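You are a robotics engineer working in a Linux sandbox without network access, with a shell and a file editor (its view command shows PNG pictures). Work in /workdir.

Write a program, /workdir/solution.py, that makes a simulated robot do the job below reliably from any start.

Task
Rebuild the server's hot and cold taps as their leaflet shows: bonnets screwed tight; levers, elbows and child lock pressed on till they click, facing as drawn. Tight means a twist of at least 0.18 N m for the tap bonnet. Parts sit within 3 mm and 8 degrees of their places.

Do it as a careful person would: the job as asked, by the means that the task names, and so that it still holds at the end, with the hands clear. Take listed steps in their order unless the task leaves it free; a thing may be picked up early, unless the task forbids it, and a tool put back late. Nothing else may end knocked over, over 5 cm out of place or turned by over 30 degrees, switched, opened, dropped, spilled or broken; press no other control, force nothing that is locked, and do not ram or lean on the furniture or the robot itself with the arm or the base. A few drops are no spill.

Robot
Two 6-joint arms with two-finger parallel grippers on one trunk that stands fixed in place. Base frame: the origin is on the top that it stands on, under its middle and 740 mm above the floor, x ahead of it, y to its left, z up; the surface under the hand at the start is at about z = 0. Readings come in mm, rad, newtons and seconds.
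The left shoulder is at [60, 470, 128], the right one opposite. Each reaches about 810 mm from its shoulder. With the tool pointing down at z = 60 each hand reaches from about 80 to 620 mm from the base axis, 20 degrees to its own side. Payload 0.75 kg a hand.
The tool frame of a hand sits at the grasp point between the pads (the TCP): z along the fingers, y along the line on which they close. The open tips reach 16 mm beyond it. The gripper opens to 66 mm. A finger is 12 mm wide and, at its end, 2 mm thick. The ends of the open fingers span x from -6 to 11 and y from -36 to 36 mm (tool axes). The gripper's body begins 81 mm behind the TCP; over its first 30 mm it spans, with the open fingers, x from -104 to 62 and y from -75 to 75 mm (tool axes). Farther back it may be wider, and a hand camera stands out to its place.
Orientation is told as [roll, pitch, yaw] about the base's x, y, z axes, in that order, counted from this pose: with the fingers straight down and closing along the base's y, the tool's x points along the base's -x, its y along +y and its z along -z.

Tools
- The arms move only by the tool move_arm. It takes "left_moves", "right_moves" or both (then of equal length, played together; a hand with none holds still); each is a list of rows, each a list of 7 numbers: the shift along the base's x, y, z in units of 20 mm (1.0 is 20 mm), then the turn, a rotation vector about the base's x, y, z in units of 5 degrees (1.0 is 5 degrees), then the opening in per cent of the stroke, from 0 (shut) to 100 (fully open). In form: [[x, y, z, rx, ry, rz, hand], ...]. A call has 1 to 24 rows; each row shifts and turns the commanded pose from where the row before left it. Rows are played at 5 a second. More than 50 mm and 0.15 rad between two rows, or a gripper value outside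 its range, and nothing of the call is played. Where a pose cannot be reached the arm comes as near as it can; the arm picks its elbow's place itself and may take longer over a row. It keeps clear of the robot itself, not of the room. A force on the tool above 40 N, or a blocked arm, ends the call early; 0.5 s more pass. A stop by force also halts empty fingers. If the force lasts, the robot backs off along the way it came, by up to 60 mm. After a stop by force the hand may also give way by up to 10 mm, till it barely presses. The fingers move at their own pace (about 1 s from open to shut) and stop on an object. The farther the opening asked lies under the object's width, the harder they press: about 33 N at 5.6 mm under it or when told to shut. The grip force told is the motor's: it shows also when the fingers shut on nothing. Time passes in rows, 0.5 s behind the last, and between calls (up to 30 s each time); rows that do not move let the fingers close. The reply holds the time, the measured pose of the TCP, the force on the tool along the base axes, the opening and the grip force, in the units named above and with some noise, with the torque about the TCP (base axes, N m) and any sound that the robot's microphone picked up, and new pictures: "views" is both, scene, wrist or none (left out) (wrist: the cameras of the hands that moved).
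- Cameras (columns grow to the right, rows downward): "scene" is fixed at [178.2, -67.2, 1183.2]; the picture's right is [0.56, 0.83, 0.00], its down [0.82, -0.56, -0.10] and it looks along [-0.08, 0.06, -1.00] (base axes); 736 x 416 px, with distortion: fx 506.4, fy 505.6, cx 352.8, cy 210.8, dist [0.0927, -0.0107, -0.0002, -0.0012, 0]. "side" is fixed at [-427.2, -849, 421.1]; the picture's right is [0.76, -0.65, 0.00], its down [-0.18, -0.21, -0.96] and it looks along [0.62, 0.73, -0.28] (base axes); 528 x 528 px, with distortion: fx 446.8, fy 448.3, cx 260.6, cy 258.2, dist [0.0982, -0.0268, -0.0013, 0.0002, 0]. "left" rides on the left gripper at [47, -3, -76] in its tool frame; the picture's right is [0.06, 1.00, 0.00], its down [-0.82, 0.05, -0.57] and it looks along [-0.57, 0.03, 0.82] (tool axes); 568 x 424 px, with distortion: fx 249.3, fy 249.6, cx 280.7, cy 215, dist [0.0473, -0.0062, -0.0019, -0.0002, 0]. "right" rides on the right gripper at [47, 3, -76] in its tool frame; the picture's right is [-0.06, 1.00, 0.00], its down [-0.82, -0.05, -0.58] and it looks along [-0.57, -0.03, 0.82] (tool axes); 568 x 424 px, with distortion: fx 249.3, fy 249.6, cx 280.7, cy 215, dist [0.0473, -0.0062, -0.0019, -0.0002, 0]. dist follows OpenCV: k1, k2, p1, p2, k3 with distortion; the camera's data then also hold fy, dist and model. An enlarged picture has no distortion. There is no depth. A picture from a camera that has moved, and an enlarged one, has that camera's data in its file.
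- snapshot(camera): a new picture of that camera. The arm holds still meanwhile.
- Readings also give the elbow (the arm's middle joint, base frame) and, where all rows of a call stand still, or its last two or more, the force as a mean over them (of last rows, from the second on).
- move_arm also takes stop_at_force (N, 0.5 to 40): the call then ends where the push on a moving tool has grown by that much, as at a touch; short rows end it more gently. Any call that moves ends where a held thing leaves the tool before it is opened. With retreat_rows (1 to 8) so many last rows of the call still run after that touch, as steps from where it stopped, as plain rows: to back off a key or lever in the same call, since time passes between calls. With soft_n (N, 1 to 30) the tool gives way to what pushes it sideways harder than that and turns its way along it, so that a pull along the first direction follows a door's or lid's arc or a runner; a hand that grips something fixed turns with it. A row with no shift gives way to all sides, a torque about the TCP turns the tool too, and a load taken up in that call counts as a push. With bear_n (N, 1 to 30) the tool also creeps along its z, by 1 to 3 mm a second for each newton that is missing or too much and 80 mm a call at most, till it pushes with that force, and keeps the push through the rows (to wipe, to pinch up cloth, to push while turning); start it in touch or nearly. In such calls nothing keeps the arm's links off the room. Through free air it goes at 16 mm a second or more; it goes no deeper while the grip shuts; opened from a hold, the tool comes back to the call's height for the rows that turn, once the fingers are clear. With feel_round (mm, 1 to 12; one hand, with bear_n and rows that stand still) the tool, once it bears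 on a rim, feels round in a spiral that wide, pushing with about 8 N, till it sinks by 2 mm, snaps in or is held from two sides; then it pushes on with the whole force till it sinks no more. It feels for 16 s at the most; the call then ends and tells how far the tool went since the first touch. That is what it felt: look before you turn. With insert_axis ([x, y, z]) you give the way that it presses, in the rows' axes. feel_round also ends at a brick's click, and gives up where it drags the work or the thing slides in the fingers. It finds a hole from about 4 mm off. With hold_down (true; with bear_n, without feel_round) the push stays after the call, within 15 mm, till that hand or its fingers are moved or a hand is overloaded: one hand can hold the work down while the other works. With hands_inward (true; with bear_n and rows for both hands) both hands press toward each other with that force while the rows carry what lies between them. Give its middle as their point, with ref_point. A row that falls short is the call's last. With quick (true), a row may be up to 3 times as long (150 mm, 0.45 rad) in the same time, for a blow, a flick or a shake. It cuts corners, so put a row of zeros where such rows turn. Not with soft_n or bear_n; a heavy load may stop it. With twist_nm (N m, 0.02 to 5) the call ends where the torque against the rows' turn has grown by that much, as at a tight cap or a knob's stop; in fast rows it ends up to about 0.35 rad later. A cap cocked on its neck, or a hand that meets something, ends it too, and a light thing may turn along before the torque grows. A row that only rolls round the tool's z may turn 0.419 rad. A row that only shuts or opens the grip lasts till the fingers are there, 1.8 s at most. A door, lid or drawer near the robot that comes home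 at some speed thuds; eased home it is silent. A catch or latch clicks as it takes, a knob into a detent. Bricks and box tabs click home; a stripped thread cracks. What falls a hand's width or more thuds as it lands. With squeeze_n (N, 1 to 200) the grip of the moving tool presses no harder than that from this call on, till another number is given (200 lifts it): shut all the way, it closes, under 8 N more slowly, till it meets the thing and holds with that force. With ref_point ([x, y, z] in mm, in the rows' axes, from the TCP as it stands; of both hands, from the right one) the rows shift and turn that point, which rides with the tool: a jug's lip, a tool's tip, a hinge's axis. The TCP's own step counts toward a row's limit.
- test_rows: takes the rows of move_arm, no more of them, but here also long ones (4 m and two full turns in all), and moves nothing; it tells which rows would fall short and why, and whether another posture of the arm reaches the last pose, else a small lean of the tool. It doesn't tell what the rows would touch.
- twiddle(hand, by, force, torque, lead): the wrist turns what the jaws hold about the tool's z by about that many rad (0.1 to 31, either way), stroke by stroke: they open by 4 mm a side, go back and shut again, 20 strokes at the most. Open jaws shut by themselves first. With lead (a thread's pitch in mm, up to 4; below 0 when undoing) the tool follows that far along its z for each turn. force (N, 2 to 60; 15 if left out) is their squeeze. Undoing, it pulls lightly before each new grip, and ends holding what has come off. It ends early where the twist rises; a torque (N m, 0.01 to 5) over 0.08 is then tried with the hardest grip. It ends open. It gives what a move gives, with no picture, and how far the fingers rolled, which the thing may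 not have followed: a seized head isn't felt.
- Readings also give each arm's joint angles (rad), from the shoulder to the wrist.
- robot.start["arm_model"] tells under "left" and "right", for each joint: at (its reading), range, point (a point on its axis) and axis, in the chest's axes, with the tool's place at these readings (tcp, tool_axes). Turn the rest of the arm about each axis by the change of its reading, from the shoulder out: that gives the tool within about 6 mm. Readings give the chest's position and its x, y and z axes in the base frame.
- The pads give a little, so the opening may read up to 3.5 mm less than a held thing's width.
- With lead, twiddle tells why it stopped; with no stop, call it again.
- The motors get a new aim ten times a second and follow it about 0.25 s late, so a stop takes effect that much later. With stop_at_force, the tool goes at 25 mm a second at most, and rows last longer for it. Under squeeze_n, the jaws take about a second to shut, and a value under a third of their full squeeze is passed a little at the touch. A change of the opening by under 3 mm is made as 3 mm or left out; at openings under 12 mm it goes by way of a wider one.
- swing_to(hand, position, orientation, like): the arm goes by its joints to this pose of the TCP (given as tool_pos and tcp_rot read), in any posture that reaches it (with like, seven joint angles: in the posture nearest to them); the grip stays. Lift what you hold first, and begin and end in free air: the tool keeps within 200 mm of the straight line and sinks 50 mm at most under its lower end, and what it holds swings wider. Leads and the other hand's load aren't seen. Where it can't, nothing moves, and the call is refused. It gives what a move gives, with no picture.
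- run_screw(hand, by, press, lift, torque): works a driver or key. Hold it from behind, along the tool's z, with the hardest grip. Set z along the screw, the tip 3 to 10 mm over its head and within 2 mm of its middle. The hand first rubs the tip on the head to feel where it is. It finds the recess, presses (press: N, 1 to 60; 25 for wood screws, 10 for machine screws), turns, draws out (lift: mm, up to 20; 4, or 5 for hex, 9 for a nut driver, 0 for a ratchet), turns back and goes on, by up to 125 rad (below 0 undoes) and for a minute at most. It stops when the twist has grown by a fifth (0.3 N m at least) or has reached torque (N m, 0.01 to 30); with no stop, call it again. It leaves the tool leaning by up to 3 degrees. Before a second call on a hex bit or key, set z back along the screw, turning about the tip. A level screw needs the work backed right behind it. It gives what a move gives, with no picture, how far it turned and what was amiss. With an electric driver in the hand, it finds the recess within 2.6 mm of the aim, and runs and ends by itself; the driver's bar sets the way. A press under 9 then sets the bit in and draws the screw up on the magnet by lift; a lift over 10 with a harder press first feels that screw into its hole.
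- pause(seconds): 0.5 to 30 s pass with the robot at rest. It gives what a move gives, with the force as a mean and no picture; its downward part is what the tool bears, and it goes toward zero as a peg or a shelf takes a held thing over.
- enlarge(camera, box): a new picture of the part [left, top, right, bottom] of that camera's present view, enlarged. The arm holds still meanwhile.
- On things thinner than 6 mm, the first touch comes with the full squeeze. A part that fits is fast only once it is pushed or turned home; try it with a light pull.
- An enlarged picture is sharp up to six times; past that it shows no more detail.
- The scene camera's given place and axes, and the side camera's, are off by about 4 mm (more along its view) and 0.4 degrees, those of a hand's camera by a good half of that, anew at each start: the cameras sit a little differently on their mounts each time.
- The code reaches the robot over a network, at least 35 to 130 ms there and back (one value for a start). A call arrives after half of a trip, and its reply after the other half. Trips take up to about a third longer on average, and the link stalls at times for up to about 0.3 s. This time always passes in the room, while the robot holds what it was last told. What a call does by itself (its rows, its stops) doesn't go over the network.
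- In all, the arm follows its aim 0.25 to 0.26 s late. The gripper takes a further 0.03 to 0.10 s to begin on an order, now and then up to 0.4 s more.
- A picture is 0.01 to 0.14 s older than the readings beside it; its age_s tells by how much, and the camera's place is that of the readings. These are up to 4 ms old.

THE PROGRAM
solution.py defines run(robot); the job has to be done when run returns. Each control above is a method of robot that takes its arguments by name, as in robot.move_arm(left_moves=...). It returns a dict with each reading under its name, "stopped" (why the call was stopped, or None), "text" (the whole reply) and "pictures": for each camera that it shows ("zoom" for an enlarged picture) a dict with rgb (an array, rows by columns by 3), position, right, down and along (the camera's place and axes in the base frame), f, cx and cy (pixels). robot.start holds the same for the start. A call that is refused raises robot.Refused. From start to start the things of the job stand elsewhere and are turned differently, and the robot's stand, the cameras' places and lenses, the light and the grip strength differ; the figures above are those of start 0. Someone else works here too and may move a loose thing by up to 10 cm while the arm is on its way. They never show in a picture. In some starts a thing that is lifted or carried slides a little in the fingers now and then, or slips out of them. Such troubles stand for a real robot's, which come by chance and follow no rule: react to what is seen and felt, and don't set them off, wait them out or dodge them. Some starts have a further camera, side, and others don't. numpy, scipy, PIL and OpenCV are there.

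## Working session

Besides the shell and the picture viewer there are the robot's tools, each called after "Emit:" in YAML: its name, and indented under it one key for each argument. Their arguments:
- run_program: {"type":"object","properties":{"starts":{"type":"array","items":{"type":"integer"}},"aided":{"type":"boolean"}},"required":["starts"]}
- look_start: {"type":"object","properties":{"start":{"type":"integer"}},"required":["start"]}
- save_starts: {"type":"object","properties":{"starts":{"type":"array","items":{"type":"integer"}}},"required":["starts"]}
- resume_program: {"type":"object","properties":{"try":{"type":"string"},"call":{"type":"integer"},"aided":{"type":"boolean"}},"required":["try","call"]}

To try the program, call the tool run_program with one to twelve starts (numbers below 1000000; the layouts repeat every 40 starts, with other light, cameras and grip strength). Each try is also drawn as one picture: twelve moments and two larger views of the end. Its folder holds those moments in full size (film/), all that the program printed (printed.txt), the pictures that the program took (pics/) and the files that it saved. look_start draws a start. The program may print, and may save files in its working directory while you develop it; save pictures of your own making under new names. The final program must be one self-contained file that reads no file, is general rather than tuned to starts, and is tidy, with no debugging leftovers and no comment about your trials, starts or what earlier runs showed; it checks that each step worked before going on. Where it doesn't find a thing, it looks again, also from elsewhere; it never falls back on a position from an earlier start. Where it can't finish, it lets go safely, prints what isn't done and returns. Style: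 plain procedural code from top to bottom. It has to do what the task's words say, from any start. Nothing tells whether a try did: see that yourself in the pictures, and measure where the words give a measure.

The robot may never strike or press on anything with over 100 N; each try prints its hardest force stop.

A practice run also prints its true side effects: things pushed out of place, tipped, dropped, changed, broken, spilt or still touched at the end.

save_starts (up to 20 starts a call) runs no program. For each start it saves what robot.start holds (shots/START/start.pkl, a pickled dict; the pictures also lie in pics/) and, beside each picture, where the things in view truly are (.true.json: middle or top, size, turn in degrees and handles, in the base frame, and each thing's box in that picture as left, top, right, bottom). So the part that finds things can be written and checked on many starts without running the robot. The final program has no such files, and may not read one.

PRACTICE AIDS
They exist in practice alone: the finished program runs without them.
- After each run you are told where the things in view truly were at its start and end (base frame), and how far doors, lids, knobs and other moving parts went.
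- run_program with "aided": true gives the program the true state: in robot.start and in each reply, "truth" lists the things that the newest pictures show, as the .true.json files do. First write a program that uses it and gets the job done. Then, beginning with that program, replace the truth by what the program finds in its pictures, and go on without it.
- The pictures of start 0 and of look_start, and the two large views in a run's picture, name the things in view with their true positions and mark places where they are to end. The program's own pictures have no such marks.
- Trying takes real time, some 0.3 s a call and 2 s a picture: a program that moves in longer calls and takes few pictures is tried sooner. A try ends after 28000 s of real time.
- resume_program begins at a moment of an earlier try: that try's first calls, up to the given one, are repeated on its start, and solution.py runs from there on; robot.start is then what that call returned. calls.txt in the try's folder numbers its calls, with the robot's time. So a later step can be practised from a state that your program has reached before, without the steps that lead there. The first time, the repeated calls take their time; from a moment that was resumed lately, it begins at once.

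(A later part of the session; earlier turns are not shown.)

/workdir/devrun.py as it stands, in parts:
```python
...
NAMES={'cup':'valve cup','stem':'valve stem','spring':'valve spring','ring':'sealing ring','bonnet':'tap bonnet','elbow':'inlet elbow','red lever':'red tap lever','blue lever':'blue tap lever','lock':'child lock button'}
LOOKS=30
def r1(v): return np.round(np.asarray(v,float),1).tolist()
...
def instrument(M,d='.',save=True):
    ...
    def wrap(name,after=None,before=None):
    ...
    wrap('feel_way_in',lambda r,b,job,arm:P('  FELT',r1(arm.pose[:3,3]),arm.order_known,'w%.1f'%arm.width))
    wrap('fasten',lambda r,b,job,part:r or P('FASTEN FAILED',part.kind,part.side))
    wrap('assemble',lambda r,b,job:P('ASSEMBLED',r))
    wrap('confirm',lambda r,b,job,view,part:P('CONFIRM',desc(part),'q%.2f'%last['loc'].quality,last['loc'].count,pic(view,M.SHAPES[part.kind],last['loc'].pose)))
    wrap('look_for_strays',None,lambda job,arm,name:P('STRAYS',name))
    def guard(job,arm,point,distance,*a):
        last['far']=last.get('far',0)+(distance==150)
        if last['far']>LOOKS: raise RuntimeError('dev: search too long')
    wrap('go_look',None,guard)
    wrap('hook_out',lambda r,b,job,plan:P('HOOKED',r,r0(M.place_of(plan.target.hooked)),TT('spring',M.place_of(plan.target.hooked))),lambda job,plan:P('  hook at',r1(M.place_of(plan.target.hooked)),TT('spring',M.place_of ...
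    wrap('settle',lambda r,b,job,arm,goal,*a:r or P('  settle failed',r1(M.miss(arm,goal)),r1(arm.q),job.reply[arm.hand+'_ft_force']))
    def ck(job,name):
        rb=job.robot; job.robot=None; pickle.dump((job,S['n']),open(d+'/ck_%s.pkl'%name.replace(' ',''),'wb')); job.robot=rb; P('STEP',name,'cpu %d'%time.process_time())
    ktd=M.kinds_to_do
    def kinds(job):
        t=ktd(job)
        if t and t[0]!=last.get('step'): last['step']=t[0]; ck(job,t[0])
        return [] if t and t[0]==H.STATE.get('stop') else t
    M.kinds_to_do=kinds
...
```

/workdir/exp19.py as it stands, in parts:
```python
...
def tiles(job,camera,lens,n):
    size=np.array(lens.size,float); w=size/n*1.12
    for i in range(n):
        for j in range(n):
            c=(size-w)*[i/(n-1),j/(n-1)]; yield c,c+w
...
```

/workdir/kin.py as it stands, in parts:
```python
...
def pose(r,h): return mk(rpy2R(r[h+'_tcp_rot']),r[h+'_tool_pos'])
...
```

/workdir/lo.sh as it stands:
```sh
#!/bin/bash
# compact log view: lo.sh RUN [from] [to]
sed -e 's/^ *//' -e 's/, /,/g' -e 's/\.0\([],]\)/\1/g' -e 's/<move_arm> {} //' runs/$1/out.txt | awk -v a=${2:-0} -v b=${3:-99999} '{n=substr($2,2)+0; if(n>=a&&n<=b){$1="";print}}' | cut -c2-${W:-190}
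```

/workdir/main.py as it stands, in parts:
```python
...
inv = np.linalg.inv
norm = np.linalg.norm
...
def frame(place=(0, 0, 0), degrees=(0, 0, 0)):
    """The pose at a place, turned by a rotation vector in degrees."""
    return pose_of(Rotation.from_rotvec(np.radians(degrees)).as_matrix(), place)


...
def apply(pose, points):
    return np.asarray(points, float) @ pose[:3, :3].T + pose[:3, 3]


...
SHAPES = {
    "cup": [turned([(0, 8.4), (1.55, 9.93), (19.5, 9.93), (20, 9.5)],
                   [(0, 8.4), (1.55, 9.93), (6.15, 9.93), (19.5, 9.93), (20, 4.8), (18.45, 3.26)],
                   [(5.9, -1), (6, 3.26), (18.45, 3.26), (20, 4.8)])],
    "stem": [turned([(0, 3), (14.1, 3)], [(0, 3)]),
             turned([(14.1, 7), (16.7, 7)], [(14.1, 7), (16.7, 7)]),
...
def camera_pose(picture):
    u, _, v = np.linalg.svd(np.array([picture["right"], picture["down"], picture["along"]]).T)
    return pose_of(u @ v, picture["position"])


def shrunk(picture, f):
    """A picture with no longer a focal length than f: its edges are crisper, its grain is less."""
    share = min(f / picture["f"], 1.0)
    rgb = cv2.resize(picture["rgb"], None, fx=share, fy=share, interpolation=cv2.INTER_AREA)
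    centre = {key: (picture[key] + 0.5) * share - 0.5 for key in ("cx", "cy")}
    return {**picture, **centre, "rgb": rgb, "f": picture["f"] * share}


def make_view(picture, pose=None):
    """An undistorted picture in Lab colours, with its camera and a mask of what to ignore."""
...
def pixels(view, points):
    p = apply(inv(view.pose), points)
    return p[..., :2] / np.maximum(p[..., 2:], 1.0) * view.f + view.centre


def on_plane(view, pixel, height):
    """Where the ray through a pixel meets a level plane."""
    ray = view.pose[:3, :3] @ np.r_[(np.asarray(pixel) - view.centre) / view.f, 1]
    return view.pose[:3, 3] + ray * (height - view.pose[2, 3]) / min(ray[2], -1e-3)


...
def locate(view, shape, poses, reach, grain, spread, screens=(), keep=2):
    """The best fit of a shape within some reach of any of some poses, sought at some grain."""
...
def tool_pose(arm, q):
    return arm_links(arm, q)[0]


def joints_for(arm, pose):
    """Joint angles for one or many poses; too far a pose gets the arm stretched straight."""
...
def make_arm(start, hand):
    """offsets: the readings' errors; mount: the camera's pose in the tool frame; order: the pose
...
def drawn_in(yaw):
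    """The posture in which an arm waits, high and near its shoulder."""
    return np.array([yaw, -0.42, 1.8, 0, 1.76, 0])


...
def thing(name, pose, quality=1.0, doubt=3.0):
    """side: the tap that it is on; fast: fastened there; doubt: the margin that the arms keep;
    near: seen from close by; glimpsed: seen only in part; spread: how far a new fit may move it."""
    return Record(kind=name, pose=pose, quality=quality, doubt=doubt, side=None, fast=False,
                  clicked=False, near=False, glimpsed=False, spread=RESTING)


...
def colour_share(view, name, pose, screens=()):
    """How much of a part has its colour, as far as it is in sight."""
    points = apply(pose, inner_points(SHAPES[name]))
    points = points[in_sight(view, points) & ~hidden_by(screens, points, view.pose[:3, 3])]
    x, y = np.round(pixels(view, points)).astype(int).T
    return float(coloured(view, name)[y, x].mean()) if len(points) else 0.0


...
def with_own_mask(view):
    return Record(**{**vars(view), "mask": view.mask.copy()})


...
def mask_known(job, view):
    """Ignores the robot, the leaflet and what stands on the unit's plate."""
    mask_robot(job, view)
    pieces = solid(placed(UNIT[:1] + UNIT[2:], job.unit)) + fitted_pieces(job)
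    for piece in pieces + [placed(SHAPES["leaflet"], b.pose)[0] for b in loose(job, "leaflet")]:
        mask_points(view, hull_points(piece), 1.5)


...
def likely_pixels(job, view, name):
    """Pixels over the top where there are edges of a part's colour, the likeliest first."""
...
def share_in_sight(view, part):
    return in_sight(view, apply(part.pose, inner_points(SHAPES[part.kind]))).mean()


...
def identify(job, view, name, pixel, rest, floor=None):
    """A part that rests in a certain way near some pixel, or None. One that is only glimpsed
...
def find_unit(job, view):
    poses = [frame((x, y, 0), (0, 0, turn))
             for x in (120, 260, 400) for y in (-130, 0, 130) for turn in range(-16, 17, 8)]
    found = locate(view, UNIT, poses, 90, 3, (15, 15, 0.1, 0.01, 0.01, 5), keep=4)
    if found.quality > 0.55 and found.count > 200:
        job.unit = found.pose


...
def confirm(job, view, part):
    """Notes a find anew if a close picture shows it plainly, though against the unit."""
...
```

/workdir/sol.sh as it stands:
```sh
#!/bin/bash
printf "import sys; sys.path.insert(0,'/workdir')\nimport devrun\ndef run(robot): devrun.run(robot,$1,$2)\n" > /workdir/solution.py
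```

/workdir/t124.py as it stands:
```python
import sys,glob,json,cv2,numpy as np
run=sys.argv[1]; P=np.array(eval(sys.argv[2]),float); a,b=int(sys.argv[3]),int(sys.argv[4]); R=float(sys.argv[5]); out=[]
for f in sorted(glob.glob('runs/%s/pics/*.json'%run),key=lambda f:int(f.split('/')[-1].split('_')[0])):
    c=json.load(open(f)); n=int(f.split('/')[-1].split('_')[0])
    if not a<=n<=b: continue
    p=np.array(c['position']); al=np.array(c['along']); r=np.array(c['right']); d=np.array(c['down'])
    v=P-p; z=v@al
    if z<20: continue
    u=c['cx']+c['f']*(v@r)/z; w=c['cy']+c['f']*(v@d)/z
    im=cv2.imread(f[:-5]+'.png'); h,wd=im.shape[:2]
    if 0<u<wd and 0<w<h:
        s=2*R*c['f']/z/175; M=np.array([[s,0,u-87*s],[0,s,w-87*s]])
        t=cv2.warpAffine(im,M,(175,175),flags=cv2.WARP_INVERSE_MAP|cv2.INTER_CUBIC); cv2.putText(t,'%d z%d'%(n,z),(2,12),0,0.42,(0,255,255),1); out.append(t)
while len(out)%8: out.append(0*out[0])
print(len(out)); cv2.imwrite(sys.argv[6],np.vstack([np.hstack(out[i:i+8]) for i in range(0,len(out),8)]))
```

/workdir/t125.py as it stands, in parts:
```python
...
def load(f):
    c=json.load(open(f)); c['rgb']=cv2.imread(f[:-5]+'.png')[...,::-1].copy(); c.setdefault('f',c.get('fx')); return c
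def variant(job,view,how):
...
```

View /workdir/tmp/a.png

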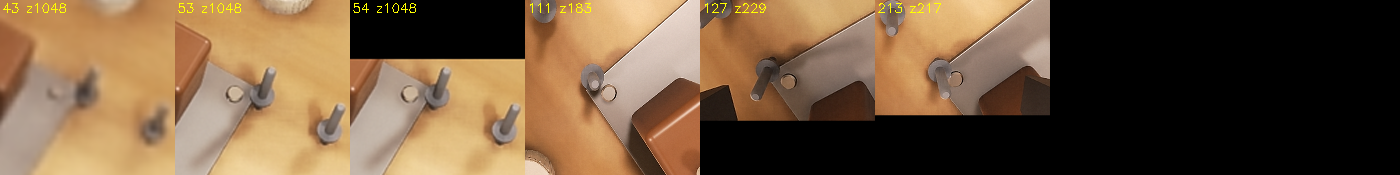

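```bash
cd /workdir && cat > t127.py <<'E'
import sys,glob,json,cv2,pickle,numpy as np
import main as S, harness as H
from t125 import load,num,variant
run='runs/080_start2149'; fs=sorted(glob.glob(run+'/pics/*.json'),key=num); fs=[f for f in fs if 'true' not in f]
start=pickle.load(open('shots/29/start.pkl','rb'))
job=S.Record(arms=[S.make_arm(start,h) for h in S.HANDS],unit=None,things=[],dropped=set(),found_empty=[])
for a in job.arms: a.q=S.drawn_in(0.3*a.side); a.pose=S.tool_pose(a,a.q)
v=S.make_view(load(run+'/pics/043_scene.json')); S.find_unit(job,v); job.unit=S.locate(v,S.UNIT,[job.unit],25,2,(15,15,5,.5,.5,2)).pose
P=S.apply(job.unit,(85,-119,26)); tiles=[]
loc=S.locate
def L(*a,**k):
    r=loc(*a,**k); print('     locate q%.2f n%d'%(r.quality,r.count),np.round(S.apply(S.inv(job.unit),r.pose[:3,3]),1),'col %.2f'%S.colour_share(a[0],'stem',r.pose),'share %.2f'%S.share_in_sight(a[0],S.thing('stem',r.pose))); return r
S.locate=L
for n in (53,54):
    view=S.make_view(load(run+'/pics/%03d_zoom.json'%n)); raw=S.with_own_mask(view); S.mask_known(job,view)
    for h in ('disc','none'):
        seen=variant(job,view,h); print(n,h)
        pk=S.likely_pixels(job,seen,'stem')
        for px in pk:
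            if S.norm((S.on_plane(seen,px,11)-P)[:2])<35:
                print('   peak',np.round(S.apply(S.inv(job.unit),S.on_plane(seen,px,11)))); p=S.identify(job,seen,'stem',px,S.UPRIGHT); print('   ->',p and (round(p.quality,2),p.glimpsed))
        im=view.rgb[...,::-1].copy(); im[seen.mask>0]=im[seen.mask>0]//2+np.array([100,0,0],np.uint8)
        for px in pk: cv2.circle(im,tuple(int(x) for x in px),2,(0,0,255),-1)
        u=S.pixels(view,P).astype(int); im=np.pad(im,((80,80),(80,80),(0,0)))[u[1]:u[1]+160,u[0]:u[0]+160]; tiles.append(cv2.resize(im,(340,340)))
cv2.imwrite('tmp/a.png',np.hstack(tiles))
E
./py t127.py
```

```text
53 disc
53 none
54 disc
   peak [  97. -121.    7.]
     locate q0.91 n108 [  86.6 -119.2   -3.7] col 0.95 share 0.66
   -> (0.91, False)
54 none
   peak [  93. -119.    7.]
     locate q0.88 n162 [  86.6 -119.3   -3.7] col 0.97 share 1.00
   -> (0.88, False)
```

View /workdir/tmp/a.png

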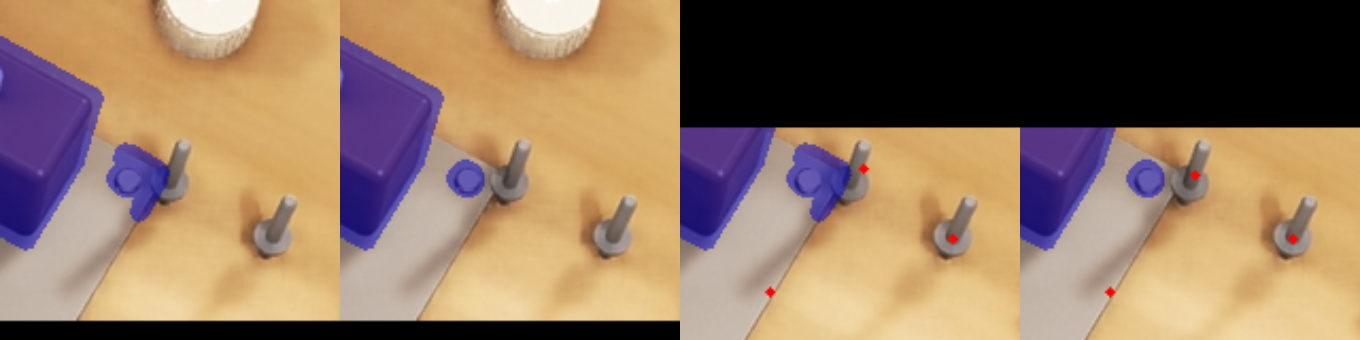

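```bash
cd /workdir && sed -i 's/^LOOKS=30/LOOKS=150/' devrun.py && python - <<'E'
s=open('devrun.py').read()
s=s.replace("    wrap('go_look',None,guard)\n","    wrap('go_look',None,guard)\n    def guard2(job,names,everywhere):\n        if len(names)==1 and everywhere and H.STATE.get('stop'): raise RuntimeError('dev: second search')\n    wrap('search',None,guard2)\n")
open('devrun.py','w').write(s)
E
./sol.sh None "'spring'"
```

```text
(no output)
```

Emit:
run_program:
  starts: [2149]
  aided: true

```text
start 2149: the program ran to its end; ended at 1076 s after 584 calls; force stops 0; side effects: none; picture: runs/081_start2149/film.png
truly, at the start (base frame, mm): valve cup middle [297.0, 280.0, 10.0], turned -84.0 degrees; valve stem middle [277.0, -129.0, 26.0], turned -148.0 degrees; valve spring middle [358.0, 146.0, 8.0], turned 99.0 degrees; sealing ring middle [226.0, 289.0, 21.0], turned -93.0 degrees; valve cup middle [191.0, -406.0, 10.0], turned -167.0 degrees; valve stem middle [277.0, -172.0, 26.0], turned -105.0 degrees; valve spring middle [206.0, -171.0, 8.0], turned -81.0 degrees; sealing ring middle [263.0, -334.0, 21.0], turned -106.0 degrees; tap bonnet middle [337.0, -10.0, 12.0], turned 58.0 degrees; red tap lever middle [130.0, -265.0, 13.0], turned 120.0 degrees; inlet elbow middle [14.0, 250.0, 8.0], turned 124.0 degrees; tap bonnet middle [353.0, -105.0, 12.0], turned -102.0 degrees; blue tap lever middle [27.0, 96.0, 10.0], turned -173.0 degrees; inlet elbow middle [50.0, -66.0, 8.0], turned 176.0 degrees; child lock button middle [-89.0, -215.0, 7.0], turned -162.0 degrees; tap parts block middle [224.0, 241.0, 10.0], turned -93.0 degrees
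truly, at the end (base frame, mm): valve cup middle [192.0, 37.0, 60.0], turned -110.0 degrees; valve stem middle [277.0, -129.0, 26.0], turned -148.0 degrees; valve spring middle [358.0, 146.0, 8.0], turned 99.0 degrees; sealing ring middle [226.0, 289.0, 21.0], turned -93.0 degrees; valve cup middle [192.0, -58.0, 60.0], turned -129.0 degrees; valve stem middle [192.0, 37.0, 82.0], turned -90.0 degrees; valve spring middle [206.0, -171.0, 8.0], turned -81.0 degrees; sealing ring middle [263.0, -334.0, 21.0], turned -106.0 degrees; tap bonnet middle [337.0, -10.0, 12.0], turned 58.0 degrees; red tap lever middle [130.0, -265.0, 13.0], turned 120.0 degrees; inlet elbow middle [14.0, 250.0, 8.0], turned 124.0 degrees; tap bonnet middle [353.0, -105.0, 12.0], turned -102.0 degrees; blue tap lever middle [27.0, 96.0, 10.0], turned -173.0 degrees; inlet elbow middle [50.0, -66.0, 8.0], turned 176.0 degrees; child lock button middle [-89.0, -215.0, 7.0], turned -162.0 degrees; tap parts block middle [277.0, -288.0, 10.0], turned -106.0 degrees
^^^^^^
RuntimeError: dev: second search
```

```bash
cd /workdir && cp good_077.py solution.py; W=260 ./lo.sh 081_start2149 | grep -v "  look\|held\|grip w\|lowered" | head -40; ./py t124.py 081_start2149 "(277,-129,26)" 40 1000 50 tmp/a.png
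```

```text
#32 CALIB True [194.7,-9.8,0] [[1.3,-0.6,0.6,-3.1,-0.5,1.6],[-0.5,-0.4,0.4,2.5,-1.9,-1.6]]
#256 SEARCHED all missing ['elbow'] ['block[227,240,8] q0.67']
#273 closer elbow[21,235,15] q0.47 -> ['elbow[53,-68,10] q1.12 up0.0n','elbow[16,250,10] q0.98 up0.0n'] pic1
#273 SEARCHED all missing [] ['block[227,240,8] q0.67']
#273 STEP cup cpu 96
#273 == cup[297,280,11] q1.08n side 1 left cost 0.5 0.0 sort [0,0,0] q [-0.7,0.1,2.2,0,0.9,0.1]
#276 look True q0.88 col0.98 d [-0.2,0.6,1.1] pic2
#278 look True q0.86 col0.97 d [0,-0.2,-0.3] pic3
#302 INSPECT cup 1 True q0.74 col0.93 [0.5,0.2,0.1] tilt0 turn0 us q0.82 [-0,0.1,0.4] pic7 TRUE [192,38] z[50,70] yaw-107 tilt0
#302 == cup[196,-405,10] q1.09n side -1 right cost 1.0 0.5 sort [0,8,0] q [0.5,-0.3,2.6,-0,1,-0]
#308 look True q0.88 col0.98 d [-1.1,-0.3,0.9] pic8
#310 look True q0.86 col0.95 d [0,-0.1,-0] pic9
#332 INSPECT cup -1 True q0.72 col0.92 [-0.6,-0.3,1.1] tilt0 turn0 us q0.84 [0,0.3,0.5] pic13 TRUE [192,-58] z[50,70] yaw-129 tilt0
#332 STEP stem cpu 98
#332 == stem[281,-171,26] q1.09n side 1 right cost 0.1 0.0 sort [0,0,0] q [0.9,0.2,1.9,-0,1,-0.1]
#335 look True q0.87 col1.00 d [-0.7,0.2,0.4] pic14
#337 look True q0.89 col1.00 d [-0,-0.5,0.3] pic15
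#363 INSPECT stem 1 True q0.93 col1.00 [-0.3,-0.5,-0.5] tilt0 turn0 us q0.84 [-0,0.9,0.6] pic20 TRUE [192,37] z[56,108] yaw-90 tilt0
#366 closer stem[280,-129,26] q0.92 -> [] pic21
#386 closer stem[280,-129,26] q0.50 -> [] pic22
#577 SEARCHED ['stem'] missing ['stem'] []
#577 STRAYS stem
#584 INSPECT stem -1 False q1.00 col0.92 [0,0,0] tilt0 turn0 us q0.79 [0.4,-1.4,0.1] pic23 TRUE [192,37] z[56,108] yaw-90 tilt0
#584 DEV ABORT
#584 END cpu 186
24
```

View /workdir/tmp/a.png

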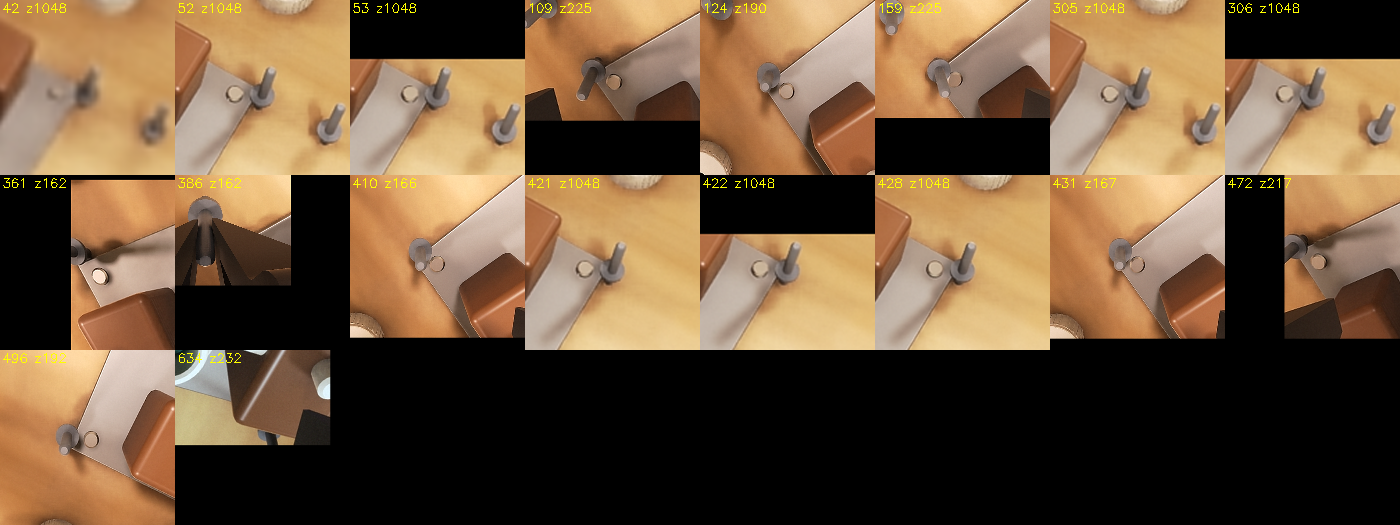

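```bash
cd /workdir && cat > t128.py <<'E'
import sys,glob,json,cv2,pickle,numpy as np
import main as S
from t125 import load,num,variant
run='runs/081_start2149'
job,_=pickle.load(open(run+'/ck_stem.pkl','rb')); job.things=[t for t in job.things if t.kind!='stem']
P=S.apply(job.unit,(85,-119,26)); tiles=[]
loc=S.locate
def L(*a,**k):
    r=loc(*a,**k)
    if a[1] is S.SHAPES['stem']: print('     locate q%.2f n%d'%(r.quality,r.count),np.round(S.apply(S.inv(job.unit),r.pose[:3,3]),1),'col %.2f'%S.colour_share(a[0],'stem',r.pose),'share %.2f'%S.share_in_sight(a[0],S.thing('stem',r.pose)))
    return r
S.locate=L
def view_of(n):
    c=load(glob.glob(run+'/pics/%03d_zoom.json'%n)[0]); a=job.arms[1]
    q=S.joints_for(a,S.camera_pose(c)@S.inv(a.given_mount))+a.offsets; a.q=q; a.pose=S.tool_pose(a,q)
    return S.make_view(S.shrunk(c,560),a.pose@a.mount)
for n in (109,124,159,410,431,496):
    view=view_of(n); raw=S.with_own_mask(view); S.mask_known(job,view)
    for h in ('disc','none'):
        seen=variant(job,view,h); print(n,h)
        pk=S.likely_pixels(job,seen,'stem')
        for px in pk:
            if S.norm((S.on_plane(seen,px,11)-P)[:2])<30:
                p=S.identify(job,seen,'stem',px,S.UPRIGHT); print('   ->',p and (round(p.quality,2),p.glimpsed))
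        im=view.rgb[...,::-1].copy(); im[seen.mask>0]=im[seen.mask>0]//2+np.array([100,0,0],np.uint8)
        for px in pk: cv2.circle(im,tuple(int(x) for x in px),2,(0,0,255),-1)
        u=S.pixels(view,P).astype(int); im=np.pad(im,((80,80),(80,80),(0,0)))[u[1]:u[1]+160,u[0]:u[0]+160]
        if h=='disc': tiles.append(cv2.resize(im,(230,230)))
    print(n,'confirm'); k=len(job.things); S.confirm(job,raw,S.thing('stem',S.frame((280,-129,0)),0.5)); print('   ->',len(job.things)>k); job.things=[t for t in job.things if t.kind!='stem']
cv2.imwrite('tmp/a.png',np.hstack(tiles))
E
./py t128.py
```

```text
109 disc
     locate q0.89 n118 [  83.4 -118.1    3.9] col 0.99 share 0.39
   -> None
109 none
     locate q0.85 n174 [ 8.510e+01 -1.173e+02 -1.000e-01] col 1.00 share 0.99
   -> (0.85, False)
109 confirm
     locate q0.84 n240 [ 8.500e+01 -1.173e+02 -1.000e-01] col 1.00 share 0.87
   -> True
124 disc
     locate q0.79 n96 [  85.  -117.3    0. ] col 1.00 share 0.35
   -> None
124 none
     locate q0.75 n172 [  85.  -117.3    0. ] col 1.00 share 0.99
   -> (0.75, False)
124 confirm
     locate q0.75 n212 [  85.  -117.3    0. ] col 1.00 share 0.87
   -> True
159 disc
159 none
     locate q0.86 n144 [  84.8 -117.2    0. ] col 0.99 share 0.85
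   -> (0.86, False)
159 confirm
     locate q0.86 n177 [  84.7 -117.3    0. ] col 0.99 share 0.83
   -> True
410 disc
     locate q0.14 n124 [  72.2 -108.6    0. ] col 0.96 share 0.94
   -> None
     locate q0.86 n64 [  85.  -117.4    0. ] col 1.00 share 0.32
   -> None
410 none
     locate q0.84 n153 [ 8.490e+01 -1.175e+02  1.000e-01] col 1.00 share 0.98
   -> (0.84, False)
410 confirm
     locate q0.80 n184 [ 8.490e+01 -1.175e+02  1.000e-01] col 1.00 share 0.87
   -> True
431 disc
     locate q0.12 n126 [  71.9 -108.4    0. ] col 0.97 share 0.94
   -> None
     locate q0.82 n71 [  85.1 -117.5    0. ] col 1.00 share 0.32
   -> None
431 none
     locate q0.79 n154 [ 8.490e+01 -1.176e+02  1.000e-01] col 1.00 share 0.99
   -> (0.79, False)
431 confirm
     locate q0.80 n196 [ 8.500e+01 -1.176e+02  1.000e-01] col 1.00 share 0.82
   -> True
496 disc
     locate q0.81 n101 [  85.  -117.5   -0. ] col 1.00 share 0.50
   -> None
496 none
     locate q0.76 n169 [  84.8 -117.5    0. ] col 1.00 share 1.00
   -> (0.76, False)
496 confirm
     locate q0.83 n189 [ 8.500e+01 -1.175e+02 -1.000e-01] col 1.00 share 0.93
   -> True
```

View /workdir/tmp/a.png

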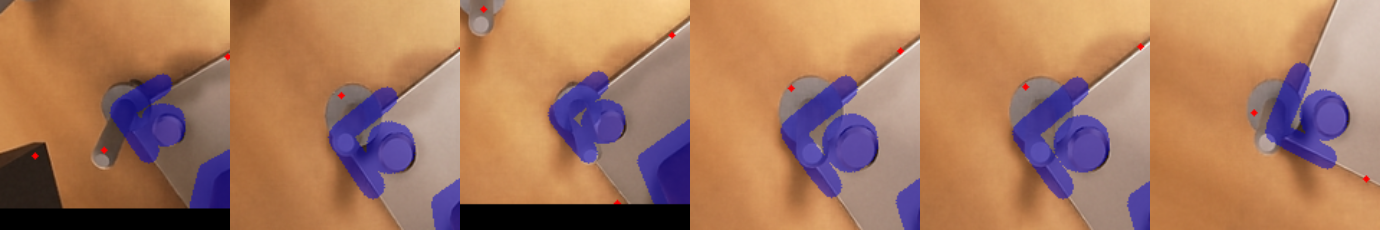

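```bash
cd /workdir && ls && grep -n "without_rim" -r src && cmp solution.py good_077.py; cmp main.py cand_079.py
```

```text
__pycache__
an.py
build.py
cand_077.py
cand_079.py
cases.py
dev.py
devrun.py
dropper.py
ds.py
ed.py
exp1.py
exp10.py
exp11.py
exp12.py
exp13.py
exp14.py
exp15.py
exp16.py
exp17.py
exp18.py
exp19.py
exp2.py
exp20.py
exp21.py
exp22.py
exp3.py
exp4.py
exp5.py
exp6.py
exp7.py
exp8.py
exp9.py
fixm.py
good_043.py
good_056.py
good_060.py
good_066.py
good_073.py
good_075.py
good_077.py
gv.py
harness.py
insp.py
jl.py
kin.py
lagfit.py
lg.py
lo.sh
low.py
main.py
mkat.py
mkck.py
mkclose.py
mkdrop.py
mkfol.py
mkinsp.py
mkscans.py
mktrav.py
mont.py
partm.py
pics
py
rp.py
rs.py
runs
sc.py
sf.py
sfit.py
shapefit.py
shots
sol.sh
solution.py
src
st12.py
start0
t1.py
t10.py
t100.py
t101.py
t102.py
t103.py
t104.py
t105.py
t106.py
t107.py
t108.py
t109.py
t11.py
t110.py
t111.py
t112.py
t113.py
t114.py
t115.py
t116.py
t117.py
t118.py
t119.py
t12.py
t120.py
t121.py
t122.py
t123.py
t124.py
t125.py
t126.py
t127.py
t128.py
t13.py
t14.py
t15.py
t16.py
t17.py
t18.py
t19.py
t2.py
t20.py
t21.py
t22.py
t23.py
t24.py
t25.py
t26.py
t27.py
t28.py
t29.py
t3.py
t30.py
t31.py
t32.py
t33.py
t34.py
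t35.py
t36.py
t37.py
t38.py
t4.py
t40.py
t41.py
t41s.py
t42.py
t43.py
t5.py
t6.py
t60.py
t61.py
t62.py
t63.py
t64.py
t65.py
t66.py
t7.py
t70.py
t71.py
t72.py
t73.py
t74.py
t75.py
t76.py
t77.py
t78.py
t79.py
t8.py
t80.py
t81.py
t82.py
t83.py
t84.py
t85.py
t86.py
t87.py
t88.py
t89.py
t9.py
t90.py
t91.py
t92.py
t93.py
t94.py
t95.py
t96.py
t97.py
t98.py
t99.py
tmp
vis.py
vs.py
src/g_finding.py:121:def without_rim(job, view, name):
src/g_finding.py:317:            seen = without_rim(job, view, name)
```

```bash
cd /workdir && cat src/g_finding.py
```

```text
# ----------------------------------------------------------------------------------- finding

RESTING, PERCHED = (4, 4, 0.8, 0.6, 0.6, 4), (4, 4, 3, 8, 8, 8)
SURE = 0.66


def thing(name, pose, quality=1.0, doubt=3.0):
    """side: the tap that it is on; fast: fastened there; doubt: the margin that the arms keep;
    near: seen from close by; glimpsed: seen only in part; spread: how far a new fit may move it."""
    return Record(kind=name, pose=pose, quality=quality, doubt=doubt, side=None, fast=False,
                  clicked=False, near=False, glimpsed=False, spread=RESTING)


def place_of(part):
    return apply(part.pose, middle_of(SHAPES[part.kind]))


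def loose(job, name):
    return [part for part in job.things if part.kind == name and part.side is None]


def forget(job, gone):
    job.things = [part for part in job.things if not any(part is other for other in gone)]


def fitted_pieces(job):
    return [piece for part in job.things if part.side is not None
            for piece in placed(SHAPES[part.kind], part.pose)]


def block_pieces(job):
    return [piece for block in loose(job, "block") for piece in placed(SHAPES["block"], block.pose)]


def floor_at(job, point):
    """The height of the top, plate or block under a point."""
    slabs = placed(UNIT[1:2], job.unit) + [p for p in block_pieces(job) if p.form == "box"]
    return max([0.0] + [2 * slab.half[2] for slab in slabs
                        if distance_to(slab, np.r_[point[:2], slab.half[2]]) < 0])


def resting(name, rest):
    """A part's pose at rest on the origin, with its middle straight above that."""
    turn = pose_of(Rotation.from_euler("XYZ", rest, degrees=True).as_matrix(), 0)
    middle = apply(turn, middle_of(SHAPES[name]))
    return frame((-middle[0], -middle[1], -heights_of(SHAPES[name], turn)[0])) @ turn


def coloured(view, name):
    """Which pixels have a part's colour; grey takes on some of a picture's strong tint."""
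    light, a, b = np.moveaxis(view.lab, 2, 0)
    tint = max(np.median(np.hypot(a, b)[::8, ::8]) / 38, 1) if KINDS[name].grey else 1
    values = np.dstack([light, np.hypot(a, b) / tint, np.degrees(np.arctan2(b, a)) % 360])
    return np.any([((values >= limits[:, 0]) & (values <= limits[:, 1])).all(2)
                   for limits in KINDS[name].colour], 0)


def colour_share(view, name, pose, screens=()):
    """How much of a part has its colour, as far as it is in sight."""
    points = apply(pose, inner_points(SHAPES[name]))
    points = points[in_sight(view, points) & ~hidden_by(screens, points, view.pose[:3, 3])]
    x, y = np.round(pixels(view, points)).astype(int).T
    return float(coloured(view, name)[y, x].mean()) if len(points) else 0.0


def has_colour(view, part, screens):
    """Bright metal mirrors its surroundings, so less of it shows its own colour."""
    mirrors = part.kind == "spring" or (part.kind == "bonnet" and part.quality > 0.74)
    return colour_share(view, part.kind, part.pose, screens) >= (0.25 if mirrors else 0.45)


def shows_bore(view, lever):
    """Whether a lever that seems upright has the dark hole of its underside on top."""
    top = apply(lever.pose, np.vstack([np.zeros(3), 8 * level_ways(45)]) + [0, 0, 18.8])
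    x, y = np.clip(pixels(view, top), 0, np.array(view.size) - 1).astype(int).T
    return view.lab[y[0], x[0], 0] < 0.55 * np.median(view.lab[y, x, 0])


def mask_points(view, points, margin):
    """Ignores the convex hull of some points, widened by a margin in mm."""
    points = points[apply(inv(view.pose), points)[:, 2] > 40]
    if len(points):
        mask_out(view, points, margin * scale_at(view, points.mean(0)))


def with_own_mask(view):
    return Record(**{**vars(view), "mask": view.mask.copy()})


def colour_outside(view, name, pose):
    """The share of the pixels of a part's colour that lie outside its outline."""
    covered = with_own_mask(view)
    for piece in placed(SHAPES[name], pose):
        mask_points(covered, hull_points(piece), 1)
    right = coloured(view, name)
    return np.sum(right & (covered.mask == 0)) / (np.sum(right & (view.mask == 0)) + 1)


def mask_robot(job, view):
    """Ignores the robot's body and arms."""
    for piece in robot_body(job):
        mask_points(view, hull_points(piece), 10)
    for arm in job.arms:
        pose, elbow, wrist = arm_links(arm, arm.q)
        joints = [arm.shoulder, elbow, wrist, apply(pose, (0, 0, -100)), pose[:3, 3]]
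        links = list(zip(joints, joints[1:], (70, 50, 55, 60)))
        for a, b, radius in links[:1 if norm(view.pose[:3, 3] - pose[:3, 3]) < 100 else 4]:
            mask_points(view, np.linspace(a, b, 8), radius)


def mask_known(job, view):
    """Ignores the robot, the leaflet and what stands on the unit's plate."""
    mask_robot(job, view)
    pieces = solid(placed(UNIT[:1] + UNIT[2:], job.unit)) + fitted_pieces(job)
    for piece in pieces + [placed(SHAPES["leaflet"], b.pose)[0] for b in loose(job, "leaflet")]:
        mask_points(view, hull_points(piece), 1.5)


def without_rim(job, view, name):
    """A view that ignores the plate's rim, which looks like the end of a lying bonnet, or at
    least its corners, which look like a stem's collar."""
    view, plate = with_own_mask(view), placed(UNIT, job.unit)[1]
    corners = apply(plate.at, plate.half * [(1, 1, 1), (1, -1, 1), (-1, -1, 1), (-1, 1, 1)])
    for way in (1, -1) if name in ("bonnet", "stem") else ():
        others = np.roll(corners, way, 0)
        ends = others if name == "bonnet" else corners + 16 * unit(others - corners)
        for edge in np.linspace(corners, ends, 8, axis=1):
            mask_points(view, np.vstack([edge, edge * [1, 1, 0]]), 2)
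    return view


def unit_pieces(job):
    return solid(placed(UNIT, job.unit)) + fitted_pieces(job)


def unit_shift(job, view, point, screens=()):
    """The small motion by which a picture shows the unit off its place, near some point."""
    found = fit(view, UNIT, job.unit, frame(point), (3, 3, 1.5, 0.4, 0.4, 0.4),
                screens=fitted_pieces(job) + list(screens))
    return found.pose @ inv(job.unit) if found.quality > 0.35 else np.eye(4)


def without_unit(job, view, point):
    """A view that ignores the unit's own edges, but not what is seen against it."""
    view, pose = with_own_mask(view), unit_shift(job, view, point) @ job.unit
    points, _ = outline(view, UNIT, pose, 0.5, fitted_pieces(job))
    for pixel in np.round(pixels(view, apply(pose, points))).astype(int).tolist():
        cv2.circle(view.mask, pixel, max(1, round(0.8 * scale_at(view, point))), 1, -1)
    return view


def within_reach(job, points):
    away = np.min([norm((points - arm.shoulder)[..., :2], axis=-1) for arm in job.arms], 0)
    return (away < 660) & (points[..., 0] > -140) & (np.abs(points[..., 1]) < 580)


def footprint(name):
    return norm(np.ptp(inner_points(SHAPES[name])[:, :2], axis=0))


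def likely_pixels(job, view, name):
    """Pixels over the top where there are edges of a part's colour, the likeliest first."""
    scale = scale_at(view, on_plane(view, np.array(view.size) / 2, 0))
    shrink = max(1, round(scale / 1.8))
    edges = np.maximum(edge_responses(view, shrink), 0).max(0)
    right, masked = (cv2.resize(x, edges.shape[::-1], interpolation=cv2.INTER_NEAREST)
                     for x in (coloured(view, name).astype(np.uint8), view.mask))
    size, near = footprint(name) * scale / shrink, np.ones((5, 5), np.uint8)
    signs = edges * cv2.dilate(right, near) * (cv2.dilate(masked, near) == 0)
    signs = cv2.GaussianBlur(signs, (0, 0), 0.3 * size)
    around = cv2.dilate(signs, np.ones((int(0.6 * size) * 2 + 1,) * 2, np.uint8))
    y, x = np.nonzero((signs >= around) & (signs > 0.012))
    peaks = shrink * np.c_[x, y][np.argsort(-signs[y, x])]
    return [peak for peak in peaks if within_reach(job, on_plane(view, peak, 10))][:10]


def coils_near(view, point):
    """The pixel and the heading of a lying spring, told by the stripes of its coils, or None."""
    x, y = np.meshgrid(*[np.arange(-24, 24, 0.5)] * 2)
    u = pixels(view, point + np.stack([x, y, 0 * x], -1)).astype(np.float32)
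    light = cv2.remap(view.rgb, u, None, cv2.INTER_LINEAR, None, cv2.BORDER_REPLICATE).mean(2)
    light -= cv2.GaussianBlur(light, (0, 0), 3)
    unrest = np.sqrt(cv2.GaussianBlur(light ** 2, (0, 0), 7)) + 8
    turns, stripes = np.radians(np.arange(0, 180, 4)), []
    for turn in turns:
        phase = (x * np.cos(turn) + y * np.sin(turn)) * 2 * np.pi / COIL_PITCH
        wave = np.dstack([light * np.cos(phase), light * np.sin(phase)])
        stripes.append(norm(cv2.GaussianBlur(wave, (0, 0), 7), axis=2) * (np.hypot(x, y) < 14))
    k, i, j = np.unravel_index(np.argmax(stripes), np.shape(stripes))
    least = 0.36 if scale_at(view, point) < 2.5 else 0.28
    return (u[i, j], np.degrees(turns[k])) if stripes[k][i, j] > least * unrest[i, j] else None


def on_glitter(view, pose, reach):
    """A lying spring's pose shifted onto its glitter; its outline would fit its shadow too."""
    middle = apply(pose, middle_of(SHAPES["spring"]))
    scale = scale_at(view, middle)
    size = int(1.2 * scale) + 1
    glitter = cv2.morphologyEx(view.lab[..., 0], cv2.MORPH_TOPHAT, np.ones((2 * size - 1,) * 2))
    glitter = cv2.dilate(np.minimum(glitter, 25) * (view.mask == 0), np.ones((size, size)))
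    shifts = np.indices(view.mask.shape)[::-1].reshape(2, -1).T - pixels(view, middle)
    beyond = np.maximum(norm(shifts, axis=1) - reach * scale, 0)
    best = np.argmax(cv2.GaussianBlur(glitter, (0, 0), 4 * scale).ravel() - beyond)
    return slid(view, pose, middle, shifts[best])


def share_in_sight(view, part):
    return in_sight(view, apply(part.pose, inner_points(SHAPES[part.kind]))).mean()


def by_the_unit(job, part):
    """Whether a part is so near taps or manifold that it is seen against them or behind them."""
    way_up = place_of(part) * [1, 1, 0] + np.outer([20, 45, 63], [0, 0, 1])
    return any(distance_to(piece, way_up).min() < footprint(part.kind) / 2 + 20
               for piece in solid(placed(UNIT, job.unit)) if piece.half[2] > 2)


def identify(job, view, name, pixel, rest, floor=None):
    """A part that rests in a certain way near some pixel, or None. One that is only glimpsed
    beside the unit counts as doubtful."""
    shape, at_rest, place = SHAPES[name], resting(name, rest), on_plane(view, pixel, 11)
    turns = (0,) if KINDS[name].round and rest[1] == 0 else range(0, 360, 12)
    reach, coiled = 6 + 0.45 * footprint(name), name == "spring" and rest == LYING
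    if coiled:
        coils = coils_near(view, place)
        if coils is None:
            return None
        pixel, turns, reach = coils[0], coils[1:], 1.5
    middle = apply(at_rest, middle_of(shape))[2]
    floor = floor or floor_at(job, on_plane(view, pixel, middle + 4))
    foot = on_plane(view, pixel, floor + middle)[:2]
    poses = [frame((*foot, floor), (0, 0, turn)) @ at_rest for turn in turns]
    poses = [on_glitter(view, poses[0], 6)] if coiled else poses
    grain = max(0.8, 1.2 / scale_at(view, place)) * (1 + (len(poses) > 1))
    screens = [p for p in block_pieces(job) if name != "ring" and distance_to(p, place) < 50]
    spread = (4, 4, 0.7, 1, 1, 2 if coiled else 7)
    found = locate(view, shape, poses, reach, grain, spread, screens)
    hopeful = len(poses) > 1 and colour_share(view, name, found.pose) > 0.4
    if hopeful and found.quality < SURE:
        other = locate(view, shape, poses, reach, 0.6 * grain, spread, screens, keep=8)
        found = other if other.quality > found.quality else found
    if hopeful and KINDS[name].round:
        centre = apply(found.pose, middle_of(shape))
        both_ways = [swing(centre, (0, 0, turn)) @ found.pose for turn in (0, 180)]
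        found = locate(view, shape, both_ways, 3, 0.5 * grain, spread, screens)
    part = thing(name, found.pose, found.quality + 0.15 * coiled)
    usual = rest in KINDS[name].rests[:KINDS[name].usual] or (name, rest) == ("bonnet", INVERTED)
    share = share_in_sight(view, part)
    if part.quality < 0.5 or not has_colour(view, part, screens):
        return None
    if usual and name == "blue lever" and name in job.dropped and shows_bore(view, part):
        return None
    if share < 0.6:
        if not (usual and share > 0.2 and part.quality > 0.6 and by_the_unit(job, part)):
            return None
        part.quality, part.glimpsed = 0.5 + 0.15 * share * part.quality, True
    part.quality *= 1 if usual else 0.87
    return part


def rests_sought(job, name):
    """A kind that was dropped may lie in any way."""
    return KINDS[name].rests[:None if name in job.dropped else KINDS[name].usual]


def identify_ring(job, view, pixel):
    """A ring lies on a block's pedestal, or else lower. Notes that block."""
    ring = identify(job, view, "ring", pixel, UPRIGHT, PEDESTAL[2])
    if ring:
        centre = ring.pose[:3, 3]
        poses = [frame(centre, (0, 0, turn)) @ frame(-PEDESTAL) for turn in range(0, 360, 5)]
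        found = locate(view, SHAPES["block"], poses, 3, 2.0, (3, 3, 0.5, 0.3, 0.3, 3),
                       placed(SHAPES["ring"], ring.pose))
        if found.quality > 0.36 and found.count > 120:
            note(job, thing("block", found.pose, found.quality * min(found.count / 250, 1), 0.5))
        if any(norm(apply(block.pose, PEDESTAL) - centre) < 12 for block in loose(job, "block")):
            return ring
    lower = [identify(job, view, "ring", pixel, rest) for rest in rests_sought(job, "ring")]
    ring = max(filter(None, [ring] + lower), key=lambda ring: ring.quality, default=None)
    if ring:
        ring.quality *= 0.8
    return ring


def note(job, part):
    """Adds a find, unless something that fits better is known to lie there."""
    def same_place(other):
        gap = norm((place_of(other) - place_of(part))[:2])
        if other.kind == part.kind:
            return gap < (0.7 * footprint(part.kind) if part.kind in KINDS else 60)
        return gap < 10 and other.kind in KINDS and part.kind in KINDS

    rivals = [other for other in job.things if other.side is None and same_place(other)]
    if all(part.quality > other.quality for other in rivals):
        forget(job, rivals)
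        job.things.append(part)


def refuted(job, part):
    return any(norm(place_of(part) - place) < 12 for place in job.found_empty)


def wanted(job, name):
    """The taps that still lack a part of some kind."""
    served = [part.side for part in job.things if part.kind == name]
    return [side for side in KINDS[name].sides if side not in served]


def scan(job, view, sought=()):
    """Notes the loose parts in a picture, and of the kinds sought even glimpses."""
    mask_known(job, view)
    finds = [identify_ring(job, view, pixel) for pixel in likely_pixels(job, view, "ring")]
    for name in KINDS:
        if name != "ring" and wanted(job, name):
            seen = without_rim(job, view, name)
            finds += [identify(job, seen, name, pixel, rest)
                      for pixel in likely_pixels(job, seen, name)
                      for rest in rests_sought(job, name)]
    for part in sorted(filter(None, finds), key=lambda part: -part.quality):
        if part.glimpsed:
            if part.kind in sought and not refuted(job, part) and share_in_sight(view, part) > 0.2:
                note(job, part)
        elif share_in_sight(view, part) > 0.5:
            part.quality = 0.5 if refuted(job, part) else part.quality
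            part.near = norm(place_of(part) - view.pose[:3, 3]) < 280
            part.quality += 0.2 * part.near
            note(job, part)
            for piece in placed(SHAPES[part.kind], part.pose):
                mask_points(view, hull_points(piece), 2)
```

```bash
cd /workdir && cat t128.py; cat ed.py; diff good_077.py cand_079.py
```

```text
import sys,glob,json,cv2,pickle,numpy as np
import main as S
from t125 import load,num,variant
run='runs/081_start2149'
job,_=pickle.load(open(run+'/ck_stem.pkl','rb')); job.things=[t for t in job.things if t.kind!='stem']
P=S.apply(job.unit,(85,-119,26)); tiles=[]
loc=S.locate
def L(*a,**k):
    r=loc(*a,**k)
    if a[1] is S.SHAPES['stem']: print('     locate q%.2f n%d'%(r.quality,r.count),np.round(S.apply(S.inv(job.unit),r.pose[:3,3]),1),'col %.2f'%S.colour_share(a[0],'stem',r.pose),'share %.2f'%S.share_in_sight(a[0],S.thing('stem',r.pose)))
    return r
S.locate=L
def view_of(n):
    c=load(glob.glob(run+'/pics/%03d_zoom.json'%n)[0]); a=job.arms[1]
    q=S.joints_for(a,S.camera_pose(c)@S.inv(a.given_mount))+a.offsets; a.q=q; a.pose=S.tool_pose(a,q)
    return S.make_view(S.shrunk(c,560),a.pose@a.mount)
for n in (109,124,159,410,431,496):
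    view=view_of(n); raw=S.with_own_mask(view); S.mask_known(job,view)
    for h in ('disc','none'):
        seen=variant(job,view,h); print(n,h)
        pk=S.likely_pixels(job,seen,'stem')
        for px in pk:
            if S.norm((S.on_plane(seen,px,11)-P)[:2])<30:
                p=S.identify(job,seen,'stem',px,S.UPRIGHT); print('   ->',p and (round(p.quality,2),p.glimpsed))
        im=view.rgb[...,::-1].copy(); im[seen.mask>0]=im[seen.mask>0]//2+np.array([100,0,0],np.uint8)
        for px in pk: cv2.circle(im,tuple(int(x) for x in px),2,(0,0,255),-1)
        u=S.pixels(view,P).astype(int); im=np.pad(im,((80,80),(80,80),(0,0)))[u[1]:u[1]+160,u[0]:u[0]+160]
        if h=='disc': tiles.append(cv2.resize(im,(230,230)))
    print(n,'confirm'); k=len(job.things); S.confirm(job,raw,S.thing('stem',S.frame((280,-129,0)),0.5)); print('   ->',len(job.things)>k); job.things=[t for t in job.things if t.kind!='stem']
cv2.imwrite('tmp/a.png',np.hstack(tiles))
"""dev: exact-once replacement helper"""
def rep(path,old,new):
    p='/workdir/'+(path if '/' in path or path.endswith('.py') else 'src/%s.py'%[f[:-3] for f in __import__('os').listdir('/workdir/src') if f.startswith(path+'_')][0]); s=open(p).read()
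    assert s.count(old)==1,(path,s.count(old),old[:60]); open(p,'w').write(s.replace(old,new))
1178,1182c1178,1182
<     for side in np.linspace(corners, np.roll(corners, 1, 0), 8, axis=1):
<         if name == "bonnet":
<             mask_points(view, np.vstack([side, side * [1, 1, 0]]), 2)
<         elif name == "stem":
<             mask_points(view, np.vstack([side[0], side[0] * [1, 1, 0]]), 11)
---
>     for way in (1, -1) if name in ("bonnet", "stem") else ():
>         others = np.roll(corners, way, 0)
>         ends = others if name == "bonnet" else corners + 16 * unit(others - corners)
>         for edge in np.linspace(corners, ends, 8, axis=1):
>             mask_points(view, np.vstack([edge, edge * [1, 1, 0]]), 2)
```

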